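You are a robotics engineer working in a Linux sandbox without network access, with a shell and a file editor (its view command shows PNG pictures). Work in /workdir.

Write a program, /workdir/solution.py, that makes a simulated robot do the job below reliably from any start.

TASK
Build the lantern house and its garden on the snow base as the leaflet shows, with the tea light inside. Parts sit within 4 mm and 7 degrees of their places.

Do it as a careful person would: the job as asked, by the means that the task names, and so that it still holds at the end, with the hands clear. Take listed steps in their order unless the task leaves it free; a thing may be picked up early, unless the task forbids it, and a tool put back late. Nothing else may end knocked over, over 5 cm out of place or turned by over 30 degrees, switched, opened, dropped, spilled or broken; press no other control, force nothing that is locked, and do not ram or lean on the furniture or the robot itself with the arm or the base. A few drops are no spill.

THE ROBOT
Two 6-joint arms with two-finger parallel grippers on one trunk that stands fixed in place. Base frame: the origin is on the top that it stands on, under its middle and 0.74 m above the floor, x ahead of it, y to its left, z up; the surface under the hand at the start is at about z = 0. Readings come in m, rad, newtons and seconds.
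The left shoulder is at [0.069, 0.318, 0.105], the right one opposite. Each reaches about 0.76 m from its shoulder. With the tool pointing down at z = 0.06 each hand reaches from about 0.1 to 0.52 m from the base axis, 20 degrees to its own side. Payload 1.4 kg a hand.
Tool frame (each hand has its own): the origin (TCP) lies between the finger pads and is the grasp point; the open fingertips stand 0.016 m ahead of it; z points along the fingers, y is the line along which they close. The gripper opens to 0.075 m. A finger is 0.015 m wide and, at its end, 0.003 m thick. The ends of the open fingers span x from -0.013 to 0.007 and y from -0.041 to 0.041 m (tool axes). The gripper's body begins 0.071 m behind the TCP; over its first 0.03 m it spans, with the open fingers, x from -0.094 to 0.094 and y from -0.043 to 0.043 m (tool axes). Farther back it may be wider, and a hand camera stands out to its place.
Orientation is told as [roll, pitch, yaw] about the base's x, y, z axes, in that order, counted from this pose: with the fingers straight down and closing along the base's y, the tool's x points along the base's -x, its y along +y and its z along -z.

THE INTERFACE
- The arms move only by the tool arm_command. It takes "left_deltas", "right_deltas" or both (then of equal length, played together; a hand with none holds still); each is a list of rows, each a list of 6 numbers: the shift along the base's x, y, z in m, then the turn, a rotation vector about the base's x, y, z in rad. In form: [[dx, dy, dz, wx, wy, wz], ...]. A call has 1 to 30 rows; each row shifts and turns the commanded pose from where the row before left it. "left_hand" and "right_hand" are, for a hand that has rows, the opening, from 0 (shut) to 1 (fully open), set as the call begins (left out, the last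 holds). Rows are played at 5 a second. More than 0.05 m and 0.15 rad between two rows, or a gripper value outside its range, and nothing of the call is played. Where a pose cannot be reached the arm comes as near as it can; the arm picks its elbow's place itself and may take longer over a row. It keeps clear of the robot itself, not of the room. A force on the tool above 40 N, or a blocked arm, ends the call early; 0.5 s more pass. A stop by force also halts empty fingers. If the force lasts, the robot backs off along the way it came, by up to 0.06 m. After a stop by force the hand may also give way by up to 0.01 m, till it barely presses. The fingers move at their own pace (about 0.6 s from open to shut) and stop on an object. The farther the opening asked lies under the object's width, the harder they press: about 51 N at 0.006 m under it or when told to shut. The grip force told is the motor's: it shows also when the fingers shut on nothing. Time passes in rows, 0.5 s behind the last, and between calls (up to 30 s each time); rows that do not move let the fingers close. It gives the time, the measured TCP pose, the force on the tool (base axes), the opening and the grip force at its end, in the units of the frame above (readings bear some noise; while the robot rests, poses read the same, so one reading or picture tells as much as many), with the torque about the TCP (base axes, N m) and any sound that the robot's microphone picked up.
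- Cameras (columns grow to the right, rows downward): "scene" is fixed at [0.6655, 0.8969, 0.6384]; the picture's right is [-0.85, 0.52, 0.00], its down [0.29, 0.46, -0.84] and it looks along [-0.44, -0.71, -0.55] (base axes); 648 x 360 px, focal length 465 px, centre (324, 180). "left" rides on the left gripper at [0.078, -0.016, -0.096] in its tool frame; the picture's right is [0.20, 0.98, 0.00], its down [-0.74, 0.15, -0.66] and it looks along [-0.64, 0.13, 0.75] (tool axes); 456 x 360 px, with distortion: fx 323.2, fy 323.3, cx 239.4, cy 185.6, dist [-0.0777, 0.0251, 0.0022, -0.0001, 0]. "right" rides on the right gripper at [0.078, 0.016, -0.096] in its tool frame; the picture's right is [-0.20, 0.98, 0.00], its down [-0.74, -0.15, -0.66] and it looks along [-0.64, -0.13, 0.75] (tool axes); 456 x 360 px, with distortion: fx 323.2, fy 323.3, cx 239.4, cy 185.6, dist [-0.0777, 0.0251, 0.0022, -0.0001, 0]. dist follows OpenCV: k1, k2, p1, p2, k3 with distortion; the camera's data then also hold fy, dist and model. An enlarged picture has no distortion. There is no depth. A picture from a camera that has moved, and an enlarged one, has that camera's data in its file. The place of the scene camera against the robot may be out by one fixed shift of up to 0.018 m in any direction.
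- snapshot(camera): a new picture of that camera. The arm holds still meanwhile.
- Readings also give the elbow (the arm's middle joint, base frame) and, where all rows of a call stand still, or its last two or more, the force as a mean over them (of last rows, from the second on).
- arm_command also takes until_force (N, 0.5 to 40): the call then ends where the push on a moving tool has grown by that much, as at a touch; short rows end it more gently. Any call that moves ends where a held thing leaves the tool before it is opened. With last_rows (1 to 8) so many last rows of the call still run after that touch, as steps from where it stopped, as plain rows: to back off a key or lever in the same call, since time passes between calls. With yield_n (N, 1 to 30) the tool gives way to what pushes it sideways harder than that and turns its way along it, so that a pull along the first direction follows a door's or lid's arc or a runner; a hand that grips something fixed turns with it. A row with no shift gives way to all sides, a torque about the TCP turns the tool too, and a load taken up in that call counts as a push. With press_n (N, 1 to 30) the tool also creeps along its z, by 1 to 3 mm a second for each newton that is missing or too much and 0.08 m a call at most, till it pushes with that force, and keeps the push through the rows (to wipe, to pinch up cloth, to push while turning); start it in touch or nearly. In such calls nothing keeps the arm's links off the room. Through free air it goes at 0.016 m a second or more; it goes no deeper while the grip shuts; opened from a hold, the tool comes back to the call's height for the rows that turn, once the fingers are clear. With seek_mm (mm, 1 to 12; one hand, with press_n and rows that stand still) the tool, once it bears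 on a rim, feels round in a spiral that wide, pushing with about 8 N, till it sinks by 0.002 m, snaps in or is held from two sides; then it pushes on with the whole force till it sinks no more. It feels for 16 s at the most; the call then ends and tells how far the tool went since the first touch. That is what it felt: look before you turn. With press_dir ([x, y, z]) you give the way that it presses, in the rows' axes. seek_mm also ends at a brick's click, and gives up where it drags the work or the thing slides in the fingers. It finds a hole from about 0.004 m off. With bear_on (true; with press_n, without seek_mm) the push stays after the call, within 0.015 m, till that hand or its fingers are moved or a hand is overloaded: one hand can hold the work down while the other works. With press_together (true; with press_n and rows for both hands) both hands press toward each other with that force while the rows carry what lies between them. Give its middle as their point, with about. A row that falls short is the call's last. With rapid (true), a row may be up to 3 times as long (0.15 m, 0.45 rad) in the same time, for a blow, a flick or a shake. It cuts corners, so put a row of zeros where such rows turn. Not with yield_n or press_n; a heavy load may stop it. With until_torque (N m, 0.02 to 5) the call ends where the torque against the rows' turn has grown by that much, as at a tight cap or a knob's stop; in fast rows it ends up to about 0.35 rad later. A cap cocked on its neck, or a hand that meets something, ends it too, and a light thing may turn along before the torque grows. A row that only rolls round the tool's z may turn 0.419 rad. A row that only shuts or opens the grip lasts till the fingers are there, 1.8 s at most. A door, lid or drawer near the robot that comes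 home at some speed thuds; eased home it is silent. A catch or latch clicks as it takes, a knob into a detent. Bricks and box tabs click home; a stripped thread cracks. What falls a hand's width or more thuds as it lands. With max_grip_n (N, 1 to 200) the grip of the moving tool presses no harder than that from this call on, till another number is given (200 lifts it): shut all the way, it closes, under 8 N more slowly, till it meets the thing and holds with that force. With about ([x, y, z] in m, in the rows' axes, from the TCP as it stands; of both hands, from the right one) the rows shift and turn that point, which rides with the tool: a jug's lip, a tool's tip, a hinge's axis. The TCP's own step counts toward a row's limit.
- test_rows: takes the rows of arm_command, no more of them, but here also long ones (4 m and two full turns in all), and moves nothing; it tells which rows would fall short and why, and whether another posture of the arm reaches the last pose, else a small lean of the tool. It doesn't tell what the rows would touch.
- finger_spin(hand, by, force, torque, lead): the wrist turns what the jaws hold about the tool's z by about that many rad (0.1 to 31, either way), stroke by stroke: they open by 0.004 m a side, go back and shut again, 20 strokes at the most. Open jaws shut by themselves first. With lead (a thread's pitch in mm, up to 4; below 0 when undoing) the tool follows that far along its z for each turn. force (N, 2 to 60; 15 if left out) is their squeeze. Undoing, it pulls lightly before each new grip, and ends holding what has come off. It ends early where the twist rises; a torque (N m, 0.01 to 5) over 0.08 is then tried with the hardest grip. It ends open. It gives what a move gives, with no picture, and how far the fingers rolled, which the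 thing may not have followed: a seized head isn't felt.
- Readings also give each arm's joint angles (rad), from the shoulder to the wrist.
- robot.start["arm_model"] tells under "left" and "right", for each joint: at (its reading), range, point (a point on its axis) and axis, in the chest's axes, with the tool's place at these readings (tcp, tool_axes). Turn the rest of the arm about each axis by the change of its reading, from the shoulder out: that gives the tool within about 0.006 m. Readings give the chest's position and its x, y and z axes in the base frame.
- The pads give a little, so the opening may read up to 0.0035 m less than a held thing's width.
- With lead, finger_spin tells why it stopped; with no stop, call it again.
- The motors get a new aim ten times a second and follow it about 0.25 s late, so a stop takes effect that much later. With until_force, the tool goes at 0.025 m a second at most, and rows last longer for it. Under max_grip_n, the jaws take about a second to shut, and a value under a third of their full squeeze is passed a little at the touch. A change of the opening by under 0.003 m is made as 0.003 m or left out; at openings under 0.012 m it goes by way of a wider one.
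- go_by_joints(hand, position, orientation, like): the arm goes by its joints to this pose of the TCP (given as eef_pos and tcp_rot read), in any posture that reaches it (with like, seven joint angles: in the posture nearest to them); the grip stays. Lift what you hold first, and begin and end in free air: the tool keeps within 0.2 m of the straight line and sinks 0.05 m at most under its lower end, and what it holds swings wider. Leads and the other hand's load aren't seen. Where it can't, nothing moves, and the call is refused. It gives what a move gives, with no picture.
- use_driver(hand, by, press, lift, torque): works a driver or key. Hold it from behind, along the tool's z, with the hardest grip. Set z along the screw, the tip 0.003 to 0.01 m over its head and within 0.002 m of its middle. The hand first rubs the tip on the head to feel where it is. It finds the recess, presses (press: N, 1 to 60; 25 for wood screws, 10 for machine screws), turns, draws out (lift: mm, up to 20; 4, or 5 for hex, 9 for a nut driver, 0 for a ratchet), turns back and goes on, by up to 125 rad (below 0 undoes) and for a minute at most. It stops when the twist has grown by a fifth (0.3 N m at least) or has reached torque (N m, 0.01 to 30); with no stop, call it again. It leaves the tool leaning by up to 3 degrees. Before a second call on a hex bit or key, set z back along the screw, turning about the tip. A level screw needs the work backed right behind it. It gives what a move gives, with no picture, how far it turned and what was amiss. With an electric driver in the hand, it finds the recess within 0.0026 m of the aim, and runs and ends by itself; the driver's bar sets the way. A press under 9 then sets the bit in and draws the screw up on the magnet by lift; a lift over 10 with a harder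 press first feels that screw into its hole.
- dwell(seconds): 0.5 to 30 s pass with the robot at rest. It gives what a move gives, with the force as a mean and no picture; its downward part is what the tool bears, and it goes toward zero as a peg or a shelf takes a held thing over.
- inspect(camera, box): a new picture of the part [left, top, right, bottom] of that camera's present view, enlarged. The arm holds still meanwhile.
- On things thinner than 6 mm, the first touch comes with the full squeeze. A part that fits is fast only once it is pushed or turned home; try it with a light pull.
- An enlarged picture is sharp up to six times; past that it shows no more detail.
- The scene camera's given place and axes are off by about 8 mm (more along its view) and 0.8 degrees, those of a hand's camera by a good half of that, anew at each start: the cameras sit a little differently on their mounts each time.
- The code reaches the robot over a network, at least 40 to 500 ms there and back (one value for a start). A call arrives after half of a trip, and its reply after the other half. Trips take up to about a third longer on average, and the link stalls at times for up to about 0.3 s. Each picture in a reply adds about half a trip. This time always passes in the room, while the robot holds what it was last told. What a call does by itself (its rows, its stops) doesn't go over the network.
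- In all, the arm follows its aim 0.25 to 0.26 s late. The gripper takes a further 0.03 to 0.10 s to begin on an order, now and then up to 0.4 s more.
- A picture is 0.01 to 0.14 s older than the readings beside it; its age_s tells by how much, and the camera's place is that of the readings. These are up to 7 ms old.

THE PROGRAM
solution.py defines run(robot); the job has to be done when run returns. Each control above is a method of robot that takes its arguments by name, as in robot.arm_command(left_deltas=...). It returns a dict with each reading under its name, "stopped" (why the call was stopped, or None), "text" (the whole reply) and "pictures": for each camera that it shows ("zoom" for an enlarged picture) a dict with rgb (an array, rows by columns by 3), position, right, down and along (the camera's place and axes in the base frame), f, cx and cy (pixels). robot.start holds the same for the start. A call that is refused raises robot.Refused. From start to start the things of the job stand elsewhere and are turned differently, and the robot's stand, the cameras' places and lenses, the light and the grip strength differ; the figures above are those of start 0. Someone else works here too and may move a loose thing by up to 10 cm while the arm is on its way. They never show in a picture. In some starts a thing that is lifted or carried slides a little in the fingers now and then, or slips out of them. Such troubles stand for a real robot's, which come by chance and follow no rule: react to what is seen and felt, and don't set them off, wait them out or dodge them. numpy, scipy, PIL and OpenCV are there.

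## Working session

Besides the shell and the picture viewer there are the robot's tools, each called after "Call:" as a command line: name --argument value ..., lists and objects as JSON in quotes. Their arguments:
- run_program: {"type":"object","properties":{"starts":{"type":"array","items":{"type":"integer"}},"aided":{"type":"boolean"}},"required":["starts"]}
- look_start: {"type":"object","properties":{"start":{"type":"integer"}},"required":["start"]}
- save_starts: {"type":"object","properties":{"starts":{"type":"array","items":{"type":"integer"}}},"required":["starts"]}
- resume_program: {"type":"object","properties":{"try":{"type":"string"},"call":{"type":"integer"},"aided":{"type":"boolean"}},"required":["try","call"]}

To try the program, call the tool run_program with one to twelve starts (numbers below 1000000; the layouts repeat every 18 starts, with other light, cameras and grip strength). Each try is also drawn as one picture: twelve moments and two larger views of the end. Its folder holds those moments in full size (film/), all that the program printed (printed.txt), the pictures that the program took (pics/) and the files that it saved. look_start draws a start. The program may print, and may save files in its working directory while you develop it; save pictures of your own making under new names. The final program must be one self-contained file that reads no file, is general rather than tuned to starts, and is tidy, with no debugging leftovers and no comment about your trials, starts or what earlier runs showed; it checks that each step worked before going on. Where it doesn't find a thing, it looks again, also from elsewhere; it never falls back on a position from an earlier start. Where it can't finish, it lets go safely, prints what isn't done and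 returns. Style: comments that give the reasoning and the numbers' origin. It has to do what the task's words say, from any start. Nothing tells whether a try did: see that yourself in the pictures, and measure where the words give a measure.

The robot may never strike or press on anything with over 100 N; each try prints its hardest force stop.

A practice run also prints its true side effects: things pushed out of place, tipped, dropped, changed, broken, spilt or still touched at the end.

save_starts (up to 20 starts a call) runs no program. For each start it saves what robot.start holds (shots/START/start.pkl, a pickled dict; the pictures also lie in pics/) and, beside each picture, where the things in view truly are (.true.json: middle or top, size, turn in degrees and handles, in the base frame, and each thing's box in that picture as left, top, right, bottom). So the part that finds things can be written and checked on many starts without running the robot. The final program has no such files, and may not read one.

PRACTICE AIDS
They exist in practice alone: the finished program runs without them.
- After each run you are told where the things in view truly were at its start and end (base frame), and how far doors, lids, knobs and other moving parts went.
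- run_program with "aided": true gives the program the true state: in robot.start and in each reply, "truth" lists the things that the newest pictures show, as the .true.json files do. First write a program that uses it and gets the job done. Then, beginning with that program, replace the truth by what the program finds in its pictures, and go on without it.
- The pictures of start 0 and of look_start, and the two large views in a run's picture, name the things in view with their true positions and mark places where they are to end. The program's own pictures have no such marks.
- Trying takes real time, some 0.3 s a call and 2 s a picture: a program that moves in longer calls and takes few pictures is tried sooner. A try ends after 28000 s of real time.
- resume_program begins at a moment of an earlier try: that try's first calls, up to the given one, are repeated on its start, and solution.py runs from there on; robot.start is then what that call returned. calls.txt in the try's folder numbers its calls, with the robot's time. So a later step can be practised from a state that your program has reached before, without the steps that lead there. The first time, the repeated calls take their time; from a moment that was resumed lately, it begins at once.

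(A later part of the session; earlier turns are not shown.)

```bash
cd /workdir && cat src/f_arm.py src/g_plan.py src/i_grasp.py
```

```text
# ---------------------------------------------------------------- an arm as it truly stands
# The motors read each joint a few degrees off, shoulder and elbow sag with reach, and the camera sits a little off
# its mount. These fourteen errors are fitted to pictures of the fingers and of the base.

USUAL_ERRORS = np.r_[np.zeros(6), 0.04, 0.03, np.zeros(6)]
ERROR_SPREAD = np.r_[[2.2 * DEG] * 6, 0.015, 0.015, [4 * MM] * 3, [0.4 * DEG] * 3]
PLAY = np.r_[[0.6 * MM] * 3, [0.15 * DEG] * 3]           # what such a fit leaves unexplained at the camera


def camera_pose(data):
    return pose(rot(rotvec(np.stack([data["right"], data["down"], data["along"]], 1))), data["position"])


def joint_errors(errors, q):
    """True joint angles less their readings."""
    elbow, wrist = (x[..., None] for x in hand_reach(q))
    return errors[:6] + (elbow + wrist) * errors[6] * np.eye(6)[1] + wrist * errors[7] * np.eye(6)[2]


class Sighting:
    """Where a camera saw the base from joint readings q or, without q, its own fingers."""

    def __init__(self, arm, picture, fit, q=None):
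        self.arm, self.q, self.seen = arm, q, inv(picture.pose) @ fit.pose
        play = np.diag(PLAY ** 2) * (0.01 if q is None else 1)
        spread = np.linalg.inv(fit.information + np.diag(ERROR_SPREAD[8:] ** -2) / 100) + play
        self.weight = np.linalg.inv(np.linalg.cholesky(spread))

    def miss(self, errors, base):
        mount = self.arm.nominal_mount @ stepped(np.eye(4), errors[8:])
        tool = base if self.q is None else forward(self.arm.hand, self.q + joint_errors(errors, self.q))
        return self.weight @ step_between(np.eye(4), inv(tool @ mount) @ base @ inv(self.seen))


def calibrate(arms, sightings, base):
    """Fit the arms' errors to the sightings. Gives the pose of the base, which lies flat on the table."""
    def misses(x):
        errors = {arm: USUAL_ERRORS + ERROR_SPREAD * e for arm, e in zip(arms, x[3:].reshape(len(arms), -1))}
        T = standing(x[0] / 100, x[1] / 100, 0, x[2] / 30)
        each = [s.miss(errors[s.arm], T) for s in sightings]
        return np.concatenate([x[3:]] + [miss / (1 + miss @ miss / 40) ** 0.25 for miss in each])

    first = np.r_[100 * base[:2, 3], 30 * yaw_of(base), *[(arm.errors - USUAL_ERRORS) / ERROR_SPREAD for arm in arms]]
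    x = least_squares(misses, first, xtol=1e-4, ftol=1e-4).x
    for arm, e in zip(arms, x[3:].reshape(len(arms), -1)):
        arm.errors = USUAL_ERRORS + ERROR_SPREAD * e
    return standing(x[0] / 100, x[1] / 100, 0, x[2] / 30)


def rocking(poses, point, angles):
    """The tool pose(s), rocked about one point of the tool by these angles (mrad) in ever other directions.

    Friction holds each joint up to 6 mrad short of its command. Rocking keeps all of them moving, and as it dies away
    it leaves them about in the middle of that band."""
    phases = 2.4 * np.arange(len(angles))
    turns = np.array(angles)[:, None] / 1000 * np.stack([np.cos(phases), np.sin(phases), 0.6 * np.cos(1.3 * phases)], 1)
    return stepped(poses @ pose(p=point), np.c_[0 * turns, turns]) @ pose(p=-point)


class Trouble(Exception):
    """A step did not work out."""


class Arm:
    """One arm. Poses and joint angles are the true ones, as far as they are known, unless they are called readings."""

    def __init__(self, robot, hand):
        self.robot, self.hand = robot, hand
        self.errors, self.doubt = USUAL_ERRORS, 0.025     # doubt: how far the hand may be from where it is thought
        self.load, self.load_width = None, 0
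        self.refused = []                                 # postures that the robot found too near its own body
        self.read(robot.start)
        self.command, self.trim = self.reading, np.zeros(6)
        self.lens = Lens(robot.start["pictures"][hand])
        self.nominal_mount = inv(self.reading) @ camera_pose(robot.start["pictures"][hand])

    def read(self, reply):
        R = Rotation.from_euler("xyz", reply[self.hand + "_tcp_rot"]).as_matrix()
        self.reading = pose(R, reply[self.hand + "_eef_pos"]) @ FINGERS_DOWN
        self.gap, self.force = reply[self.hand + "_finger_gap"], np.array(reply[self.hand + "_wrist_force"])

    def joints_at(self, reading):
        q = inverse(self.hand, reading)[0]
        return q + joint_errors(self.errors, q)

    def readings_of(self, q):
        return q - joint_errors(self.errors, q - joint_errors(self.errors, q))

    @property
    def q(self):
        return self.joints_at(self.reading)

    @property
    def pose(self):
        return forward(self.hand, self.q)

    @property
    def mount(self):
        return self.nominal_mount @ stepped(np.eye(4), self.errors[8:])

    def reach(self, T):
        """Joint angles for tool poses, and how far they stay from their ends, be it truly or as read."""
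        q, room = inverse(self.hand, T)
        return q, np.minimum(room, joint_room(self.readings_of(q)))

    def send(self, commands, **options):
        """Play the commanded poses, which are readings. The robot takes rows to four decimals, so each row makes up for
        the rounding of the one before."""
        rows, passed = [], []
        for goal in commands:
            for command in line(self.command, goal, 0.045, 0.14):
                rows.append(step_between(self.command, command).round(4).tolist())
                self.command = stepped(self.command, rows[-1])
                passed.append(command)
        for first in range(0, len(rows), 30):
            reply = self.robot.arm_command(**{self.hand + "_deltas": rows[first:first + 30]}, **options)
            self.read(reply)
            short = re.search(r"out of reach.*\(row (\d+): ([^;)]*)", reply["text"])
            if short and "body" in short[2]:
                self.refused.append(self.joints_at(passed[first + int(short[1]) - 1]))
            if reply["stopped"] or "out of reach" in reply["text"]:
                self.command = self.reading
                raise Trouble(f"the {self.hand} arm stopped: {reply['stopped'] or 'a pose was out of reach'}")

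    def play(self, path, rest=1):
        """Go through the joint angles, one row for each, and stand still for `rest` rows."""
        self.trim = np.zeros(6)
        self.send(forward(self.hand, self.readings_of(np.array([*path] + [path[-1]] * rest))))

    def aim(self, T):
        """The reading(s) at which the tool has pose(s) T."""
        return forward(self.hand, self.readings_of(inverse(self.hand, T)[0]))

    def follow(self, poses, stride=0.008):
        """Move the tool straight to the first of the poses, and on through the others, one row for each."""
        commands = stepped(self.aim(np.array(poses)), self.trim)
        self.send([*line(self.command, commands[0], stride, 5 * stride), *commands[1:]])

    def settle(self, T, point, within):
        """Ask again, allowing for what is missing, till this point of the tool is where it should be. Gives the miss.

        The hand sags by 3 mm at most; with twice that, something is in its way."""
        for _ in range(4):
            self.follow(rocking(T, point, (18, 15, 12, 9, 6, 3, 0, 0)))
            miss = norm(apply(T, point[None]) - apply(self.pose, point[None]))[0]
            if not within < miss < 6 * MM:
                break
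            self.trim += 0.7 * step_between(self.reading, self.aim(T))
        return miss

    def downward(self, point):
        """How the command has to move, for each metre that it sinks, so that this point of the tool pushes straight down.

        The three big joints are equally stiff springs (80 N m a radian), and they give more readily one way than another."""
        levers = (apply(forward(self.hand, self.q + 1e-4 * np.eye(6)[:3]), point[None]) - apply(self.pose, point[None]))[:, 0]
        give = levers[:, 2] @ levers
        return -give / give[2]

    def set_gap(self, gap, rows=2, **options):
        self.send([self.command] * rows, **{self.hand + "_hand": float(np.clip(gap / FULL_GAP, 0, 1))}, **options)

    def blind(self, gap, lens):
        """The pixels that the gripper covers."""
        return lens.cover([apply(inv(self.mount), lump) for lump in gripper_lumps(gap)], round(lens.focal[0] / 160))

    def look(self, middle=None, radius=None):
        """A picture. If what lies within a radius about a place would fill less than half of it, that part enlarged."""
        size, half = self.lens.size, np.inf
        if radius:
            seen = apply(inv(self.pose @ self.mount), middle[None])[0]
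            half = max(self.lens.focal[1] * radius / seen[2], size[1] / 12)
        if half < size[1] / 3:
            centre = np.clip(self.lens.pixels(seen), half, size - half)
            box = np.r_[centre - half, centre + half].astype(int).tolist()
            shot = Shot(self, self.robot.inspect(camera=self.hand, box=box)["pictures"]["zoom"])
        else:
            shot = Shot(self, self.robot.snapshot(camera=self.hand)["pictures"][self.hand])
        self.reading = shot.reading
        return shot

    def cargo(self):
        return self.load and (self.load.body, self.load.on_host)

    def holds(self, width):
        """The pads give by up to 3.5 mm."""
        return max(width - 5 * MM, 0.7 * MM) < self.gap < width + 3 * MM

    def balls(self, q, gap, load=None):
        """Centres and radii of the balls of the links, then the gripper, then a load: (body, pose in the tool)."""
        in_tool = tool_balls(self.hand, gap)
        if load:
            skin = load[0].skin[::len(load[0].skin) // 250 + 1, 0]
            in_tool = np.vstack([in_tool, np.insert(apply(load[1], skin), 3, 0, 1)])
        groups = LINK_BALLS + (in_tool,)
        centres = [apply(T, balls[:, :3]) for T, balls in zip(link_frames(self.hand, q), groups)]
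        return np.concatenate(centres, -2), np.concatenate([balls[:, 3] for balls in groups])

    def lumps(self):
        centres, radii = self.balls(self.q, self.gap)
        cube = np.stack(combinations(*[[-0.8, 0.8]] * 3), 1)
        return list(centres[:LINK_COUNT, None] + radii[:LINK_COUNT, None, None] * cube)

    def as_obstacles(self, margin, q=None):
        centres, radii = self.balls(self.q if q is None else q, self.gap)
        return [(Balls(centres[k], radii[k]), np.eye(4), margin) for k in (slice(LINK_COUNT), slice(LINK_COUNT, None))]


class Shot(Picture):
    """A picture from a hand's camera."""

    def __init__(self, arm, data):
        super().__init__(data, None)
        self.arm, self.gap = arm, arm.gap
        self.reading = camera_pose(data) @ inv(arm.nominal_mount)
        self.locate()

    def locate(self):
        self.q = self.arm.joints_at(self.reading)
        self.pose = forward(self.arm.hand, self.q) @ self.arm.mount
        self.blind = self.arm.blind(self.gap, self.lens)

    def sight_fingers(self):
        """The camera may sit up to 9 mm off, which is more than a finger's thickness, so the fit starts from many places."""
        fingers, tool = finger_lines(self.gap), forward(self.arm.hand, self.q)
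        self.blind = 0 * self.blind
        starts = self.pose @ shift(*combinations(*[np.linspace(-7, 7, 5) * MM] * 2)) @ inv(self.pose) @ tool
        fits = [Fit(fingers, tool, [self], ERROR_SPREAD[8:], self.pose, (10, 8, 5, 3, 3), start=T) for T in starts]
        fit = max(fits, key=lambda fit: fit.count)
        return [Sighting(self.arm, self, fit)] if fit.support > 0.4 else []


# ---------------------------------------------------------------- keeping clear

CEILING = 0.125                                          # no loose thing is taller, so a hand above it is safe from moved ones
TRAVEL_GAP = 0.02
JOINT_LEVER = np.array([0.35, 0.4, 0.3, 0.2, 0.18, 0.1])  # about how far the hand moves with a radian of each joint
FOOT = Body(block(72, 200, 12), rod(45, 0, 150))
MAST = Body(rod(50, 0, 90), rod(42, 0, 700, at=spot(0, 0, 60) @ turn(1, -0.29)))
WALL = Body(block(2400, 400, 1200))
STAND = Body(block(420, 190, 50))
# The cameras cannot look behind the robot, where walls and shelves may stand; the arms stay out of there.
UNSEEN = [(WALL, spot(-430, 0, 0, 90), 0)] + [(WALL, spot(x, s * y, 0), 0) for s in (1, -1) for x, y in ((-1250, 630), (0, 960))]


def foot_pose(hand):
    return pose(p=arm_foot(hand) * LEVEL)


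def own_gaps(arm, q, centres, radii):
    """The least gap between the hand's balls and the arm's own foot and upper arm."""
    hand, radii = centres[:, LINK_COUNT - 3:], radii[LINK_COUNT - 3:]
    upper = apply(inv(link_frames(arm.hand, q)[0]), hand)
    upper[..., 2] -= np.clip(upper[..., 2], 0, UPPER_ARM)
    return np.minimum(clearance(hand, radii, [(FOOT, foot_pose(arm.hand), 0)]), (norm(upper) - radii).min(1) - 0.05)


def gaps(arm, q, obstacles, gap, load=None):
    """For each posture, the least gap to the table, the obstacles and the arm itself, and its lowest height.

    The robot keeps clear of itself by its readings, so the gap has to be there both truly and as read."""
    centres, radii = arm.balls(q, gap, load)
    low = (centres[..., 2] - radii)[:, 2:].min(1)         # the first two balls belong to the shoulder
    own = own_gaps(arm, q, centres, radii)
    near = own < 0.035
    if near.any():
        readings = arm.readings_of(q[near])
        own[near] = np.minimum(own[near], own_gaps(arm, readings, *arm.balls(readings, gap)) - 2 * MM)
    refused = [norm((q - each) * JOINT_LEVER) - 0.02 for each in arm.refused]
    return np.min([clearance(centres, radii, obstacles), own, low + 5 * MM, *refused], 0), low


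def dense(corners, spacing=0.006):
    """Postures close together on the straight lines between these."""
    lengths = np.r_[0, np.cumsum(norm(np.diff(corners, axis=0) * JOINT_LEVER))]
    at = np.linspace(0, lengths[-1], int(lengths[-1] / spacing) + 2)
    return np.stack([np.interp(at, lengths, joint) for joint in np.transpose(corners)], 1)


def paced(hand, path, strides=0.04):
    """Rows along a dense path that move the hand by `strides` at most, and less at its start and end."""
    T = forward(hand, path)
    steps = step_between(T[:-1], T[1:])
    lengths = np.maximum(norm(steps[:, :3]), 0.3 * norm(steps[:, 3:])) + 1e-9
    gone = np.cumsum(lengths)
    strides = np.minimum(strides, 0.008 + 0.5 * np.minimum(gone, gone[-1] - gone))
    rows = np.r_[0, np.cumsum(lengths / strides)]
    at = np.linspace(0, rows[-1], int(rows[-1]) + 2)[1:]
    return np.stack([np.interp(at, rows, joint) for joint in path.T], 1)


def lifted(arm, q, count):
    """Postures above this one. The wrist cannot point straight down high up, so they also lean outward and draw in."""
    T = forward(arm.hand, q)
    out = unit((place_of(T) - arm_foot(arm.hand)) * LEVEL)
    rise, lean, draw = RANDOM.uniform([0.015, -0.3, -0.3], [0.2, 1, 1], (count, 3)).T
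    lean, draw = (np.maximum(x, 0)[:, None] * rise[:, None] for x in (lean, draw))
    q, room = arm.reach(stepped(T, np.c_[rise[:, None] * EZ - draw * out, 5 * lean * np.cross(out, EZ)]))
    return q[room > 0.03]


def route(arm, start, goal, obstacles, gap, load=None):
    """Rows of joint angles from start to goal, or None.

    Away from both ends they keep a wide gap and stay high; where that finds no way, a smaller `share` of both will do."""
    ends = np.array([start, goal])
    end_poses, (end_gaps, end_lows) = forward(arm.hand, ends), gaps(arm, ends, obstacles, gap, load)
    least_room = min(0.03, joint_room(ends).min() - 0.01)

    def leeway(q):
        """The gap at each posture, or -1 where it is too small or the hand too low."""
        apart = step_between(end_poses[:, None], forward(arm.hand, q))
        turned_by = 0.05 * norm(apart[..., 3:])
        needed = (np.minimum(end_gaps, share * end_gaps)[:, None] - 2 * MM + 0.1 * share * (norm(apart[..., :3]) + turned_by)).min(0)
        floor = (end_lows[:, None] - 0.012 + share * (1.2 * norm(apart[..., :2]) + turned_by)).min(0)
        have, low = gaps(arm, q, obstacles, gap, load)
        free = (have >= np.minimum(needed, TRAVEL_GAP)) & (low >= np.minimum(floor, CEILING)) & (joint_room(q) > least_room)
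        return np.where(free, np.maximum(have, 0), -1)

    for spread, share in ((0.1, 0.85), (0.3, 0.7), (0.2, 0.55), (0.6, 0.55), (0.3, 0.4)):
        above = np.vstack([ends, lifted(arm, start, 50), lifted(arm, goal, 50)])
        a, b = RANDOM.choice(above, (2, 100))
        nodes = np.vstack([above[2:], a + RANDOM.random((100, 1)) * (b - a) + RANDOM.normal(0, spread, (100, 6))])
        nodes = np.vstack([ends, nodes[leeway(nodes) >= 0]])
        lengths, checked = cdist(nodes * JOINT_LEVER, nodes * JOINT_LEVER) + 0.01, np.zeros((len(nodes),) * 2, bool)
        for _ in range(120):
            following = dijkstra(lengths, indices=1, return_predecessors=True)[1]
            chain = [0]
            while following[chain[-1]] >= 0:
                chain.append(following[chain[-1]])
            if chain[-1] != 1:
                break
            for i, j in zip(chain, chain[1:]):
                blocked = [] if checked[i, j] else leeway(dense(nodes[[i, j]], 0.012)) < 0
                if any(blocked):
                    lengths[i, j] = lengths[j, i] = np.inf
                    near = i if blocked.argmax() <= blocked[::-1].argmax() else j
                    lengths[near, ~checked[near]] *= 1.25     # other ways from beside an obstacle are likely to meet it too
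                    lengths[:, near] = lengths[near]
                    break
                checked[i, j] = checked[j, i] = True
            else:
                path = dense(nodes[chain])
                return paced(arm.hand, path, np.clip(1.2 * leeway(path)[1:], 0.01, 0.04))


# ---------------------------------------------------------------- where to look from

def views(arm, points, obstacles, distances):
    """Free postures above the ceiling that look at some of the points, and which points each of them shows."""
    count = 60000
    azimuth, roll, tilt, distance, up, aside = RANDOM.uniform([0, 0, 0.1, distances[0], 0, -0.2],
                                                              [2 * np.pi, 2 * np.pi, 1.15, distances[1], 0.35, 0.2], (count, 6)).T
    cameras = (pose(p=RANDOM.choice(points, count)) @ turn(2, azimuth) @ turn(1, np.pi - tilt) @ turn(2, roll)
               @ shift(z=-distance) @ turn(0, -up) @ turn(1, aside))
    q, room = arm.reach(cameras @ inv(arm.mount))
    q, cameras = q[room > 0.1][:800], cameras[room > 0.1][:800]
    have, low = gaps(arm, q, obstacles, arm.gap, arm.cargo())
    free = (have > TRAVEL_GAP) & (low > CEILING + arm.doubt)
    q, seen = q[free], apply(inv(cameras[free]), points)
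    margin = cv2.dilate(np.pad(arm.blind(arm.gap, arm.lens)[1:-1, 1:-1], 1, constant_values=1), np.ones((21, 21), np.uint8))
    return q, (sample(margin, arm.lens.pixels(seen), outside=1) < 0.01) & (norm(seen) < 1.5 * distances[1])


def viewpoints(arm, points, distances, obstacles, screens):
    """Such postures, which points each shows past the screens, and the lines from the points to the cameras."""
    q, shown = (x[:200] for x in views(arm, points, obstacles, distances))
    eyes = place_of(forward(arm.hand, q) @ arm.mount)
    covered = hidden(np.repeat(eyes, len(points), 0), np.tile(points, (len(eyes), 1)), [*screens, (MAST, np.eye(4), 0)])
    return q, shown & ~covered.reshape(shown.shape), eyes - points.mean(0)


# ---------------------------------------------------------------- how to hold a part

LEANS = np.arange(-100, 101, 5) * DEG                    # about the closing line; below 0 the camera sinks
SPARE = 0.012                                            # the fingers open this much wider than the part
BACK = 0.05                                              # the hand comes in, and leaves, along the fingers from this far
LIFT, HOVER = 0.013, 0.028                               # over its seat, a part is clear of it; and it is carried


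def shortfall(value, least, enough):
    """A price that is nil from `enough` on, 1 at `least` and endless below."""
    return np.where(value < least, np.inf, np.clip((enough - value) / (enough - least), 0, 1) ** 2)


def eased(arm, tools, most):
    """These poses, leant outward by up to `most` where the wrist would otherwise be near its stop."""
    axis = np.cross(unit((place_of(tools) - arm_foot(arm.hand)) * LEVEL), EZ)
    options = np.stack([stepped(tools, np.concatenate([0 * axis, share * most * axis], -1)) for share in (0, 0.3, 0.6, 1)])
    best = np.minimum(arm.reach(options)[1], 0.15).argmax(0)
    return np.take_along_axis(options, np.array(best)[None, ..., None, None], 0)[0]


def backed(arm, tools, share=1.0):
    return eased(arm, tools @ shift(z=-share * BACK), share * 0.25)


def raised(arm, tools, aside=np.zeros(3)):
    return eased(arm, pose(p=aside + HOVER * EZ) @ tools, 0.1)


class Holds:
    """The ways in which an arm can hold a thing: tool poses in the thing's frame, by grip and lean, and by turn."""

    def __init__(self, arm, thing, obstacles):
        self.arm, self.thing, self.obstacles, self.known = arm, thing, obstacles, {}
        frames, self.widths, tips, price = (np.repeat(x, len(LEANS), 0) for x in zip(*thing.grips))
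        leans = np.tile(LEANS, len(thing.grips))
        self.tools = thing.guises @ (frames @ turn(1, leans) @ FINGERS_DOWN @ pose(p=tips[:, None] * EZ - FINGERTIP))[:, None]
        self.prices = np.zeros(self.tools.shape[:2])
        for k, width in enumerate(self.widths):
            balls = tool_balls(arm.hand, width + 2 * MM)
            free = clearance(apply(self.tools[k], balls[:, :3]), balls[:, 3], [(thing.body, np.eye(4), 0)])
            foot = place_of(inv(self.tools[k, 0] @ arm.mount))
            self.prices[k] = price[k] + shortfall(free, 0.3 * MM, 0.6 * MM) + (np.arctan2(norm(foot[:2]), foot[2]) / 0.5) ** 2

    def prices_at(self, T, aside=np.zeros(3)):
        return station_prices(self.arm, self.thing, T, T @ self.tools, self.widths, self.prices, self.obstacles, aside)

    def leaving(self, seat):
        """The price of leaving the thing on the seat with each hold, in the best of its turns."""
        if seat not in self.known:
            prices = self.prices_at(seat.pose, seat.aside)
            self.known[seat] = np.min([np.roll(prices, k, 1) + price for k, price in enumerate(turning_prices(self.thing, seat))], 0)
        return self.known[seat]


def station_prices(arm, thing, T, tools, widths, prices, obstacles, aside):
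    """Add to these prices what it costs to take the thing from pose T with each tool pose, or to leave it there."""
    reach = norm((place_of(tools) - arm_foot(arm.hand))[..., :2])
    prices = prices + (np.pi - tilt_of(tools)) ** 2 + (reach / 0.55) ** 4
    rooms, free = np.ones_like(prices), np.ones_like(prices)
    itself = [(thing.body, T, -4 * MM)]
    for way, more in ((lambda x: x, []), (lambda x: shift(z=LIFT) @ x, []), (lambda x: raised(arm, x, aside), []),
                      (lambda x: backed(arm, x, 0.5), itself), (lambda x: backed(arm, x), itself)):
        for width in np.unique(widths):
            k = np.nonzero(np.isfinite(prices) & (rooms > 0.04) & (free > 2 * MM) & (widths == width)[:, None])
            if len(k[0]):
                q, room = arm.reach(way(tools[k]))
                rooms[k] = np.minimum(rooms[k], room)
                free[k] = np.minimum(free[k], np.minimum(*gaps(arm, q, obstacles + more, width + SPARE)))
    return prices + 3 * shortfall(rooms, 0.04, 0.3) + 4 * shortfall(free, 2 * MM, 0.01)


def turning_prices(thing, seat):
    """What it costs to leave a thing on the seat in each of its guises: one that looks the wrong way is taken once more."""
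    angle = np.abs(yaw_of(thing.guises))
    return np.where(angle > 1e-3, 8 + 3 * angle, 0) * (thing.has_face and seat is thing.home)
```

```bash
cd /workdir && cat src/h_scene.py
```

```text
# ---------------------------------------------------------------- finding the things

# Joint angles after the first. Surveying, the camera looks down from 0.49 m and the hand stays within 0.21 m of the foot.
SURVEYING = [-0.70, 1.62, 1.44, 1.05, 1.85]
PARKED = [-0.25, 0.75, 0.35, 1.57, 0.0]
SWEEP_END, SWEEP_STEP = 40 * DEG, 35 * DEG
# Big and plain things come first, so that they are not mistaken for the small ones.
SEARCH_ORDER = ("base", "rack", "garden block", "roof", "red gable", "left wall", "right wall", "white gable", "tall tree",
                "small tree", "tea light", "snowman", "chimney", "star", "fence", "hat")

# Doubts: how far something usually is, and at worst, from where it is thought (mm along, then degrees about, x, y and z).
# They are the misses that the arms' fitted errors leave, and the play of the parts.
UNITS = np.repeat([MM, DEG], 3)
FLAT = [3, 3, 1.5, 0.3, 0.3, 0.7], [10, 10, 2, 0.4, 0.4, 4]                      # a board that lies on the table
OTHER_ARM = [4, 4, 3, 0.5, 0.5, 0.7], [10, 10, 6, 1, 1, 2]                       # the same, seen by the other arm
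LOOSE = [3, 3, 1.5, 0.7, 0.7, 3], [6, 6, 2, 4, 4, 10]                            # a part that is to be taken
JUST_SEEN = [1.5, 1.5, 1, 0.5, 0.5, 1], LOOSE[1]
SEATED = [1.5, 1.5, 1, 0.7, 0.7, 0.7], [3, 3, 4, 4, 4, 4]                        # a part against the base
SIDELONG = [3, 3, 3, 2, 2, 1], [6, 6, 6, 8, 8, 4]                                # a part that one camera has seen
SLID = [4, 1, 4, 2, 7, 2], [9, 1, 9, 2, 25, 2]                                   # a part in the fingers, in the tool's axes
HELD = [1.5, 0.4, 1.5, 0.8, 0.8, 0.5], *SLID
SLIDING = [1, 0, 1, 0, 1, 0]                                                     # the ways in which it can move there


class Scene:
    """What is known of the table, and the looks that find it out."""

    def __init__(self, robot):
        self.arms = [Arm(robot, hand) for hand in HANDS]
        self.things = kit()
        self.base, self.leaflet = self.things["base"], self.things["leaflet"]
        self.shots, self.sightings = [], []
        self.parking = {arm: np.r_[max(arm.q[0], 0), PARKED] for arm in self.arms}
        for arm in self.arms:
            self.sightings += Shot(arm, robot.start["pictures"][arm.hand]).sight_fingers()

    def other(self, arm):
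        return self.arms[arm is self.arms[0]]

    def bodies(self, but=()):
        return [(t.body, t.pose, 0) for t in self.things.values() if t.placed and t not in but]

    def borne(self, thing):
        """What the thing bears, and where each is in its frame."""
        direct = {t: t.on_host for t in self.things.values() if t.host is thing}
        return {**direct, **{top: T @ on for t, T in direct.items() for top, on in self.borne(t).items()}}

    def whole(self, thing, parts):
        """The shape of the thing with these of the parts that it bears."""
        pieces = [piece for t, T in self.borne(thing).items() if t in parts for piece in t.body.pieces_at(T)]
        return Body(*thing.body.pieces, *pieces) if pieces else thing.body

    def obstacles(self, arm, but=(), alone=False):
        """Everything that this arm must keep clear of; `alone`, once the other is parked.

        The room's wall is right behind the leaflet."""
        other = self.other(arm)
        fixed = [(MAST, np.eye(4), 0), (FOOT, foot_pose(other.hand), 0), *UNSEEN,
                 *other.as_obstacles(0.015, self.parking[other] if alone else None)]
        if self.leaflet.found:
            fixed.append((WALL, self.leaflet.pose @ spot(0, 290, 0), 0))
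        return [(body, T, margin + arm.doubt) for body, T, margin in fixed + self.bodies([arm.load, *but])]

    def travel(self, arm, goal, but=(), rest=1):
        rows = route(arm, arm.q, goal, self.obstacles(arm, but), arm.gap, arm.cargo())
        if rows is None:
            raise Trouble(f"the {arm.hand} arm finds no free way")
        arm.play(rows, rest)

    def park(self, arm):
        if np.abs(arm.q - self.parking[arm]).max() > 0.15:
            self.travel(arm, self.parking[arm], rest=0)

    def look(self, arm, *window):
        shot = arm.look(*window)
        fixed = [(MAST, np.eye(4))] + [(FOOT, foot_pose(hand)) for hand in HANDS]
        lumps = [apply(T, lump) for body, T in fixed for lump in body.lumps]
        shot.robot_lumps = lumps + arm.lumps() + self.other(arm).lumps()
        self.shots.append(shot)
        return shot

    def go_to_any(self, arm, postures):
        """Go to the first of these postures that the arm can get to, and tell whether there was one."""
        for q in postures[:3]:
            rows = route(arm, arm.q, q, self.obstacles(arm), arm.gap, arm.cargo())
            if rows is not None:
                arm.play(rows, rest=2)
                return True

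    def look_from(self, arm, postures, *window):
        self.park(self.other(arm))
        return self.go_to_any(arm, postures) and self.look(arm, *window)

    def first_sweep(self):
        """Nothing is known yet, so each arm draws in over its foot and only turns from there towards the middle."""
        for arm in self.arms:
            q = arm.q
            rise = inverse(arm.hand, stepped(arm.pose, np.r_[0.03 * EZ, turn(2, -SIDE[arm.hand] * q[0])[:3, :3] @ EY * -0.12]))[0]
            arm.play(paced(arm.hand, dense([q, rise, [q[0], -0.5, 1.6, 1.3, *q[4:]], [q[0], *SURVEYING]])))
        for arm in self.arms:
            start = arm.q[0]
            for swing in np.linspace(start, SWEEP_END, int(np.ceil((SWEEP_END - start) / SWEEP_STEP)) + 1):
                arm.play(paced(arm.hand, dense([arm.q, [swing, *SURVEYING]])), rest=2)
                self.look(arm)
            arm.play(paced(arm.hand, dense([arm.q, [self.parking[arm][0], *SURVEYING], self.parking[arm]])), rest=0)

    def within_reach(self, poses):
        x, y, z = place_of(poses).T
        return (x > -0.15) & (np.hypot(x - arm_foot("left")[0], np.maximum(np.abs(y) - arm_foot("left")[1], 0)) < 0.68)

    def sight_base(self, shot):
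        """Find the base in one picture, however the camera may point, and keep what that tells about the arm."""
        def possible(T):
            near = norm(place_of(T) - place_of(self.base.pose)) < 0.12 if self.base.found else self.within_reach(T)
            return near & (np.abs(T[:, 2, 3]) < 0.06) & (tilt_of(T) < 0.15)

        poses = refine([shot], self.base, guesses([shot], self.base.body, self.base.rests, 3000), possible, 0.07, 3)[0]
        starts = [T @ guise for T in poses for guise in self.base.guises] + [self.base.pose] * self.base.found
        fits = [Fit(self.base.body, T, [shot], [0.03] * 3 + [0.1] * 3, shot.pose, (16, 10, 7, 6, 4, 3, 2)) for T in starts]
        fit = max(fits, key=Fit.merit, default=None)
        if fit and fit.support > 0.75 and fit.count > 170:
            self.sightings.append(Sighting(shot.arm, shot, fit, inverse(shot.arm.hand, shot.reading)[0]))
            self.base.pose = calibrate(self.arms, self.sightings, self.base.pose if self.base.found else fit.pose)
            for each in self.shots:
                each.locate()

    def sighted(self, arm):
        return [s.q for s in self.sightings if s.arm is arm and s.q is not None]

    def calibrate_arm(self, arm, wanted=4):
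        """Look at the base from postures that differ as much as may be."""
        wanted += len(self.sighted(arm))
        for _ in range(8):
            points = apply(self.base.pose, self.base.body.skin[self.base.body.skin[:, 1, 2] > 0.5, 0][::3])
            q, shown = views(arm, points, self.obstacles(arm), (0.22, 0.55))
            novelty = cdist(q, np.reshape(self.sighted(arm) + [arm.q], (-1, 6))).min(1)
            shot = self.look_from(arm, q[np.argsort(-np.minimum(shown.mean(1), 0.7) * 6 - np.minimum(novelty, 2))])
            if shot:
                self.sight_base(shot)
            if len(self.sighted(arm)) >= wanted:
                arm.doubt = 0
                return

    def search(self, thing, shots, near=None):
        """The likeliest pose of a thing that rests on the table, with what it bears, and how well the pictures bear it out."""
        def possible(T):
            return self.within_reach(T) if near is None else norm((place_of(T) - place_of(near))[:, :2]) < thing.body.radius + 0.03

        borne = self.borne(thing)
        for shot in shots:
            shot.known = shot.table.copy()
            shot.explain(shot.robot_lumps, (BLACK, SLATE, WHITE))
            for t in self.things.values():
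                if t.found and t is not thing and t not in borne:
                    shot.explain([apply(t.pose, lump) for lump in t.body.lumps], None if t.printed else t.body.paints)
        sought = Thing(thing.name, self.whole(thing, borne), guises=2) if borne else thing
        poses = refine(shots, sought, guesses(shots, sought.body, sought.rests, 3000), possible, keep=3)[0]
        if len(sought.guises) == 2 > len(sought.turns):
            poses = (poses[:2, None] @ sought.guises).reshape(-1, 4, 4)
        best = None, 0
        for T in poses:
            fit = Fit(sought.body, T, shots, [0.02, 0.02, 0.002, 0.01, 0.01, 0.2], reaches=(8, 6, 4, 3), obstacles=self.bodies([thing, *borne]))
            score = fit.support * agreement(shots, sought.body, fit.pose[None], 0.1 * sought.body.radius)[0]
            if score > best[1]:
                best = fit.pose, score
        return best

    def look_at(self, thing, T, arm=None, towards=None, side=np.zeros(3)):
        """A slanting picture of the thing if it has pose T, from near by or else enlarged.

        If it may be, it is taken by the given arm, not far from its posture `towards`, and from the thing's given side."""
        near = np.array([0.17, 0.27]) + 1.3 * thing.body.radius
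        for arms, distances in (([arm] if arm else self.arms, near), (self.arms, (near[0], 0.7))):
            options = []
            for each in arms:
                screens = self.bodies([thing, *self.borne(thing), each.load])
                q, shown, lines = viewpoints(each, apply(T, thing.body.dots), distances, self.obstacles(each, alone=True), screens)
                shown = shown.mean(1)
                way = norm((q - (towards if each is arm else each.q)) * JOINT_LEVER)
                prices = (way + 2 * np.abs(unit(lines)[:, 2] - 0.8) - 2 * shown - 2 * unit(lines) @ T[:3, :3] @ side
                          + norm(lines) + bool(each.load))
                options += [(price, each, posture) for price, posture in zip(prices[shown > 0.3], q[shown > 0.3])]
            for _, each, posture in sorted(options, key=lambda option: option[0])[:4]:
                shot = self.look_from(each, [posture], apply(T, thing.body.middle[None])[0], thing.body.radius + 0.08)
                if shot:
                    return shot

    def find(self, thing, first):
        """Search the pictures from number `first` on, and make sure of the best guess from near by."""
        T, score = self.search(thing, self.shots[first:])
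        shot = score > 0.02 and self.look_at(thing, T)
        if shot:
            T0, s0 = T, score
            T, score = self.search(thing, [shot], T)
            print("find", thing.name, round(s0, 2), round(score, 2), T is not None and (place_of(T) - place_of(T0)).round(3))
            if score > 0.12:
                thing.put(None, T)
        return thing.found

    def missing(self):
        return [thing for thing in map(self.things.get, SEARCH_ORDER) if thing.root is thing and not thing.found]

    def take_stock(self, first):
        """Find all that is missing, in the pictures from number `first` on and in as many more as it takes."""
        for thing in self.missing():
            shot = thing.placed and self.look_at(thing, thing.pose)
            if shot and self.track(thing, shot, FLAT, least=0.6):
                thing.lost = False
        for attempt in range(16):
            missing = self.missing()
            if not missing:
                return
            if not any([self.find(thing, first) for thing in missing]):
                points = self.table_points()
                if missing[0].placed:
                    points = points[norm((points - place_of(missing[0].pose))[:, :2]) < 0.15 + 0.05 * attempt]
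                self.look_around(points, self.shots[first:])
        raise Trouble(f"the {missing[0].name} is nowhere to be seen")

    def survey(self):
        self.first_sweep()
        for shot in self.shots:
            self.sight_base(shot)
        if not self.base.found:
            raise Trouble("the base is nowhere to be seen")
        self.leaflet.pose = self.search(self.leaflet, [shot for shot in self.shots if self.sighted(shot.arm)])[0]
        for arm in self.arms:
            self.calibrate_arm(arm)
        self.leaflet.pose = self.search(self.leaflet, self.shots)[0]
        if not self.leaflet.found:
            raise Trouble("the leaflet is nowhere to be seen")
        self.take_stock(0)

    def fit(self, thing, shot, doubts, frame=None, least=0.4, rider=None, hints=()):
        """Fit a thing near where it is thought to be, along with the plates in its slots and another rider, if given.

        Gives False if it is not there, and None if too little of it is in view to say. It is off by about the first of the
        doubts unless a later one clearly explains the picture better; they hold about its foot unless a frame is given."""
        frame = pose(p=place_of(thing.pose)) if frame is None else frame
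        riders = [t for t in self.borne(thing) if t.name in SLOTS or t is rider]
        body, screens = self.whole(thing, riders), self.bodies([thing, *riders]) + self.other(shot.arm).as_obstacles(0)
        zoom = np.clip(shot.lens.focal[0] / norm(place_of(shot.pose) - place_of(frame)) / 1600, 1, shot.lens.focal[0] / 300)
        best, enough = None, max(30, 500 * thing.body.radius)
        for doubt, count, good, wider in zip(doubts * UNITS, (3, 9, 9), (0.7, 0.55, 0), (1, 1.7, 2.2)):
            starts = [thing.pose, *hints, *moved(thing.pose, doubt * RANDOM.normal(size=(count, 6)), frame)]
            fit = max((Fit(body, thing.pose, [shot], doubt, frame, (8, 6, 4, 3, 2), screens, T, wider * zoom) for T in starts), key=Fit.merit)
            if best is None or fit.merit() > 1.2 * best.merit():
                best, wide = fit, best is not None
            if best.support > good or best.expected < enough:  # in a sliver, a wide look takes a shadow's edge for the thing's
                break
        fit = best
        d = step_between(np.eye(4), inv(frame) @ fit.pose @ inv(thing.pose) @ frame)
        print("   track", shot.arm.hand[0], thing.name, "WIDE" * wide, round(fit.support, 2), fit.count, (d[:3] / MM).round(1), (d[3:] / DEG).round(1))
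        shot.fits = getattr(shot, "fits", []) + [(t.name, inv(shot.pose) @ fit.pose @ T, fit.support) for t, T in {thing: np.eye(4), **self.borne(thing)}.items() if t is thing or t in riders]
        if best.expected < enough:
            return best if best.support > 0.7 else None
        return best.support > least and best

    def track(self, thing, shot, *args, **options):
        """Move the thing to where the picture shows it."""
        fit = self.fit(thing, shot, *args, **options)
        if fit:
            thing.pose = fit.pose
        return fit

    def anchor(self, thing, shot, *args, **options):
        """Move the picture's camera till it shows the thing where that is thought to be."""
        fit = self.fit(thing, shot, *args, **options)
        if fit:
            shot.pose = thing.pose @ inv(fit.pose) @ shot.pose
        return fit

    def table_points(self):
        """Places on the table, within reach, where a loose thing could stand. The leaflet's stand begins at its foot."""
        x, y = combinations(np.arange(-0.1, 0.72, 0.03), np.arange(-0.69, 0.7, 0.03))
        points = np.stack([x, y, 0.02 + 0 * x], 1)
        taken = UNSEEN + [(WALL, self.leaflet.pose @ spot(0, y, 0), 0) for y in (290, 600)] + [(MAST, np.eye(4), 0)]
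        taken += [(STAND, self.leaflet.pose, 0)] + [(FOOT, foot_pose(hand), 0) for hand in HANDS]
        return points[self.within_reach(pose(p=points)) & (clearance(points[:, None], np.zeros(1), taken) > 0.01)]

    def look_around(self, points, shots, distances=(0.3, 0.45)):
        """Take the picture that shows most of those points that the shots show least.

        A point that proved to be hidden is wanted less too, as it may be hidden from everywhere."""
        wanted = np.ones(len(points))
        for shot in shots:
            eye = place_of(shot.pose)
            covered = hidden(eye, points + 0.01 * EZ, self.bodies() + [(MAST, np.eye(4), 0)])
            wanted *= 1 - shot.shows(shot.pixels(points)) * np.clip(1.8 - 2.4 * norm(points - eye), 0, 0.9) * (1 - 0.4 * covered)
        options = []
        for arm in self.arms:
            q, shown = views(arm, points, self.obstacles(arm), distances)
            gain = (shown @ wanted) * (1 if self.shots[-1].arm is arm else 0.8)
            if len(q) and not arm.doubt:
                options.append((gain.max(), arm, q[np.argsort(-gain)]))
        for _, arm, postures in sorted(options, key=lambda option: -option[0]):
            shot = self.look_from(arm, postures)
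            if shot:
                return shot
```

```bash
cd /workdir && sed -n '/# mark fence/,$p' runs/033_start20/printed.txt | grep -v "track\|fused" | cut -c1-200 | head -70; tail -8 runs/033_start20/calls.txt | cut -c1-260
```

```text
# mark fence 432 264
  plan left 18.2 0 -20 RELAY
  plan left 17.5 0 -20 RELAY
  grip [ 0.  -0.2  0.8  0.2  0.3 -0. ] gap 4.2 5.0
  watch 200 0.97 0.92 0.69 [ 0.52  0.51 -0.68] 0.77
   = foot [-5.4  1.1 25.7] true-est [1. 2. 2.] tilt 2 2.2
   = foot [ 2.6 -3.  21.3] true-est [-0.  3.  2.] tilt 1 0.6
# mark over fence 449 271
   = foot [1.3 1.2 3. ] true-est [1. 3. 3.] tilt 1 0.6
   dab [-0.1 -0.   0. ] [ 1.   0.1 -0.9] [1.1 0.1 3.1]
   dab [-1.4  1.1 -0.8] [-0.7 -0.5 -7.2] [1.6 0.9 0.5]
     on [ -0.4  -0.2 -10.4] [1.4 0.2 0.2]
     on [ -0.3  -0.3 -10.4] [-1.5 -0.2  0.6]
the rack is not where it was; trying again
  watch 200 0.93 0.92 0.53 [ 0.57  0.46 -0.68] 0.79
   = foot [ 0.2  7.2 23.3] true-est [0. 3. 1.] tilt 2 2.3
# mark over fence 468 278
   = foot [-0.9  1.   3.6] true-est [1. 3. 2.] tilt 0 0.1
   dab [ 0.3 -0.2 -0. ] [ 0.5 -1.6 -2.2] [ 0.8 -0.7  0.7]
     on [-0.7 -2.4 -1.8] [4.4 0.4 4.5]
   dab [-2.4  1.3 -1.9] [-1.8  1.9 -2.3] [-2.   0.7 -0.9]
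   dab [-3.8  1.7 -1.9] [-3.5  1.8 -7.5] [1.4 0.1 0.4]
     on [ -3.2   2.3 -11.4] [ 0.  -0.1  0.3]
     on [ -3.2   1.6 -11.6] [-1.9 -0.4  0.1]
   = foot [ -3.    1.6 -11.8] true-est [1. 3. 3.] tilt 1 0.5
   home True [-3.   1.6 -2.3] [-1.9 -0.4  0.1]
   = foot [ 0.3 -0.1 -9.9] true-est [-0.  3.  3.] tilt 0 0.3
   sits True True [ 0.3 -0.1 -0.4 -0.2 -0.2 -0. ]
  plan left 9.3 1 -55 
  plan left 9.3 1 -55 
  grip [-0.7 -0.  -1.   0.2  0.4  0. ] gap 4.2 5.0
  ! 500 None ["left hand out of reach, approached as far as the arm can: row 7 (row 7: the arm would meet the robot's body; short by 0.004 m and 0.017 rad)"]
the left arm stopped: a pose was out of reach; trying again
  WATCH 501 roof (array([0.321, 0.317, 0.113]), 0) -> [0.521 0.378 0.045] 124 -45.0
  WATCH 501 chimney (array([0.322, 0.318, 0.162]), 0) -> [0.466 0.582 0.009] 86 -27.0
  WATCH 501 tall tree (array([0.272, 0.401, 0.065]), 0) -> [0.273 0.404 0.065] 0 -4.0
  WATCH 501 small tree (array([0.421, 0.279, 0.048]), 1) -> [0.423 0.277 0.048] 5 153.0
  WATCH 501 star (array([0.23 , 0.354, 0.067]), 0) -> [0.227 0.355 0.067] 6 -27.0
File "solution.py", line 1423, in travel
    arm.play(rows, rest)
    ~~~~~~~~^^^^^^^^^^^^
  File "solution.py", line 1112, in play
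    self.send(forward(self.hand, self.readings_of(np.array([*path] + [path[-1]] * rest))))
    ~~~~~~~~~^^^^^^^^^^^^^^^^^^^^^^^^^^^^^^^^^^^^^^^^^^^^^^^^^^^^^^^^^^^^^^^^^^^^^^^^^^^^^
  File "solution.py", line 1100, in send
    reply = self.robot.arm_command(**{self.hand + "_deltas": rows[first:first + 30]}, **options)
  File "solution.py", line 2233, in f
    if s.damaged and not globals().get('GO_ON'): raise RuntimeError('damaged '+s.damaged)
                                                 ^^^^^^^^^^^^^^^^^^^^^^^^^^^^^^^^^^^^^^^^
RuntimeError: damaged chimney

cpu 289 calls 501 pics 169
494 1322.0 s snapshot
495 1324.5 s arm_command
496 1326.7 s arm_command
497 1329.0 s arm_command
498 1330.8 s arm_command
499 1342.3 s arm_command
500 1344.4 s arm_command
501 1351.6 s arm_command
```

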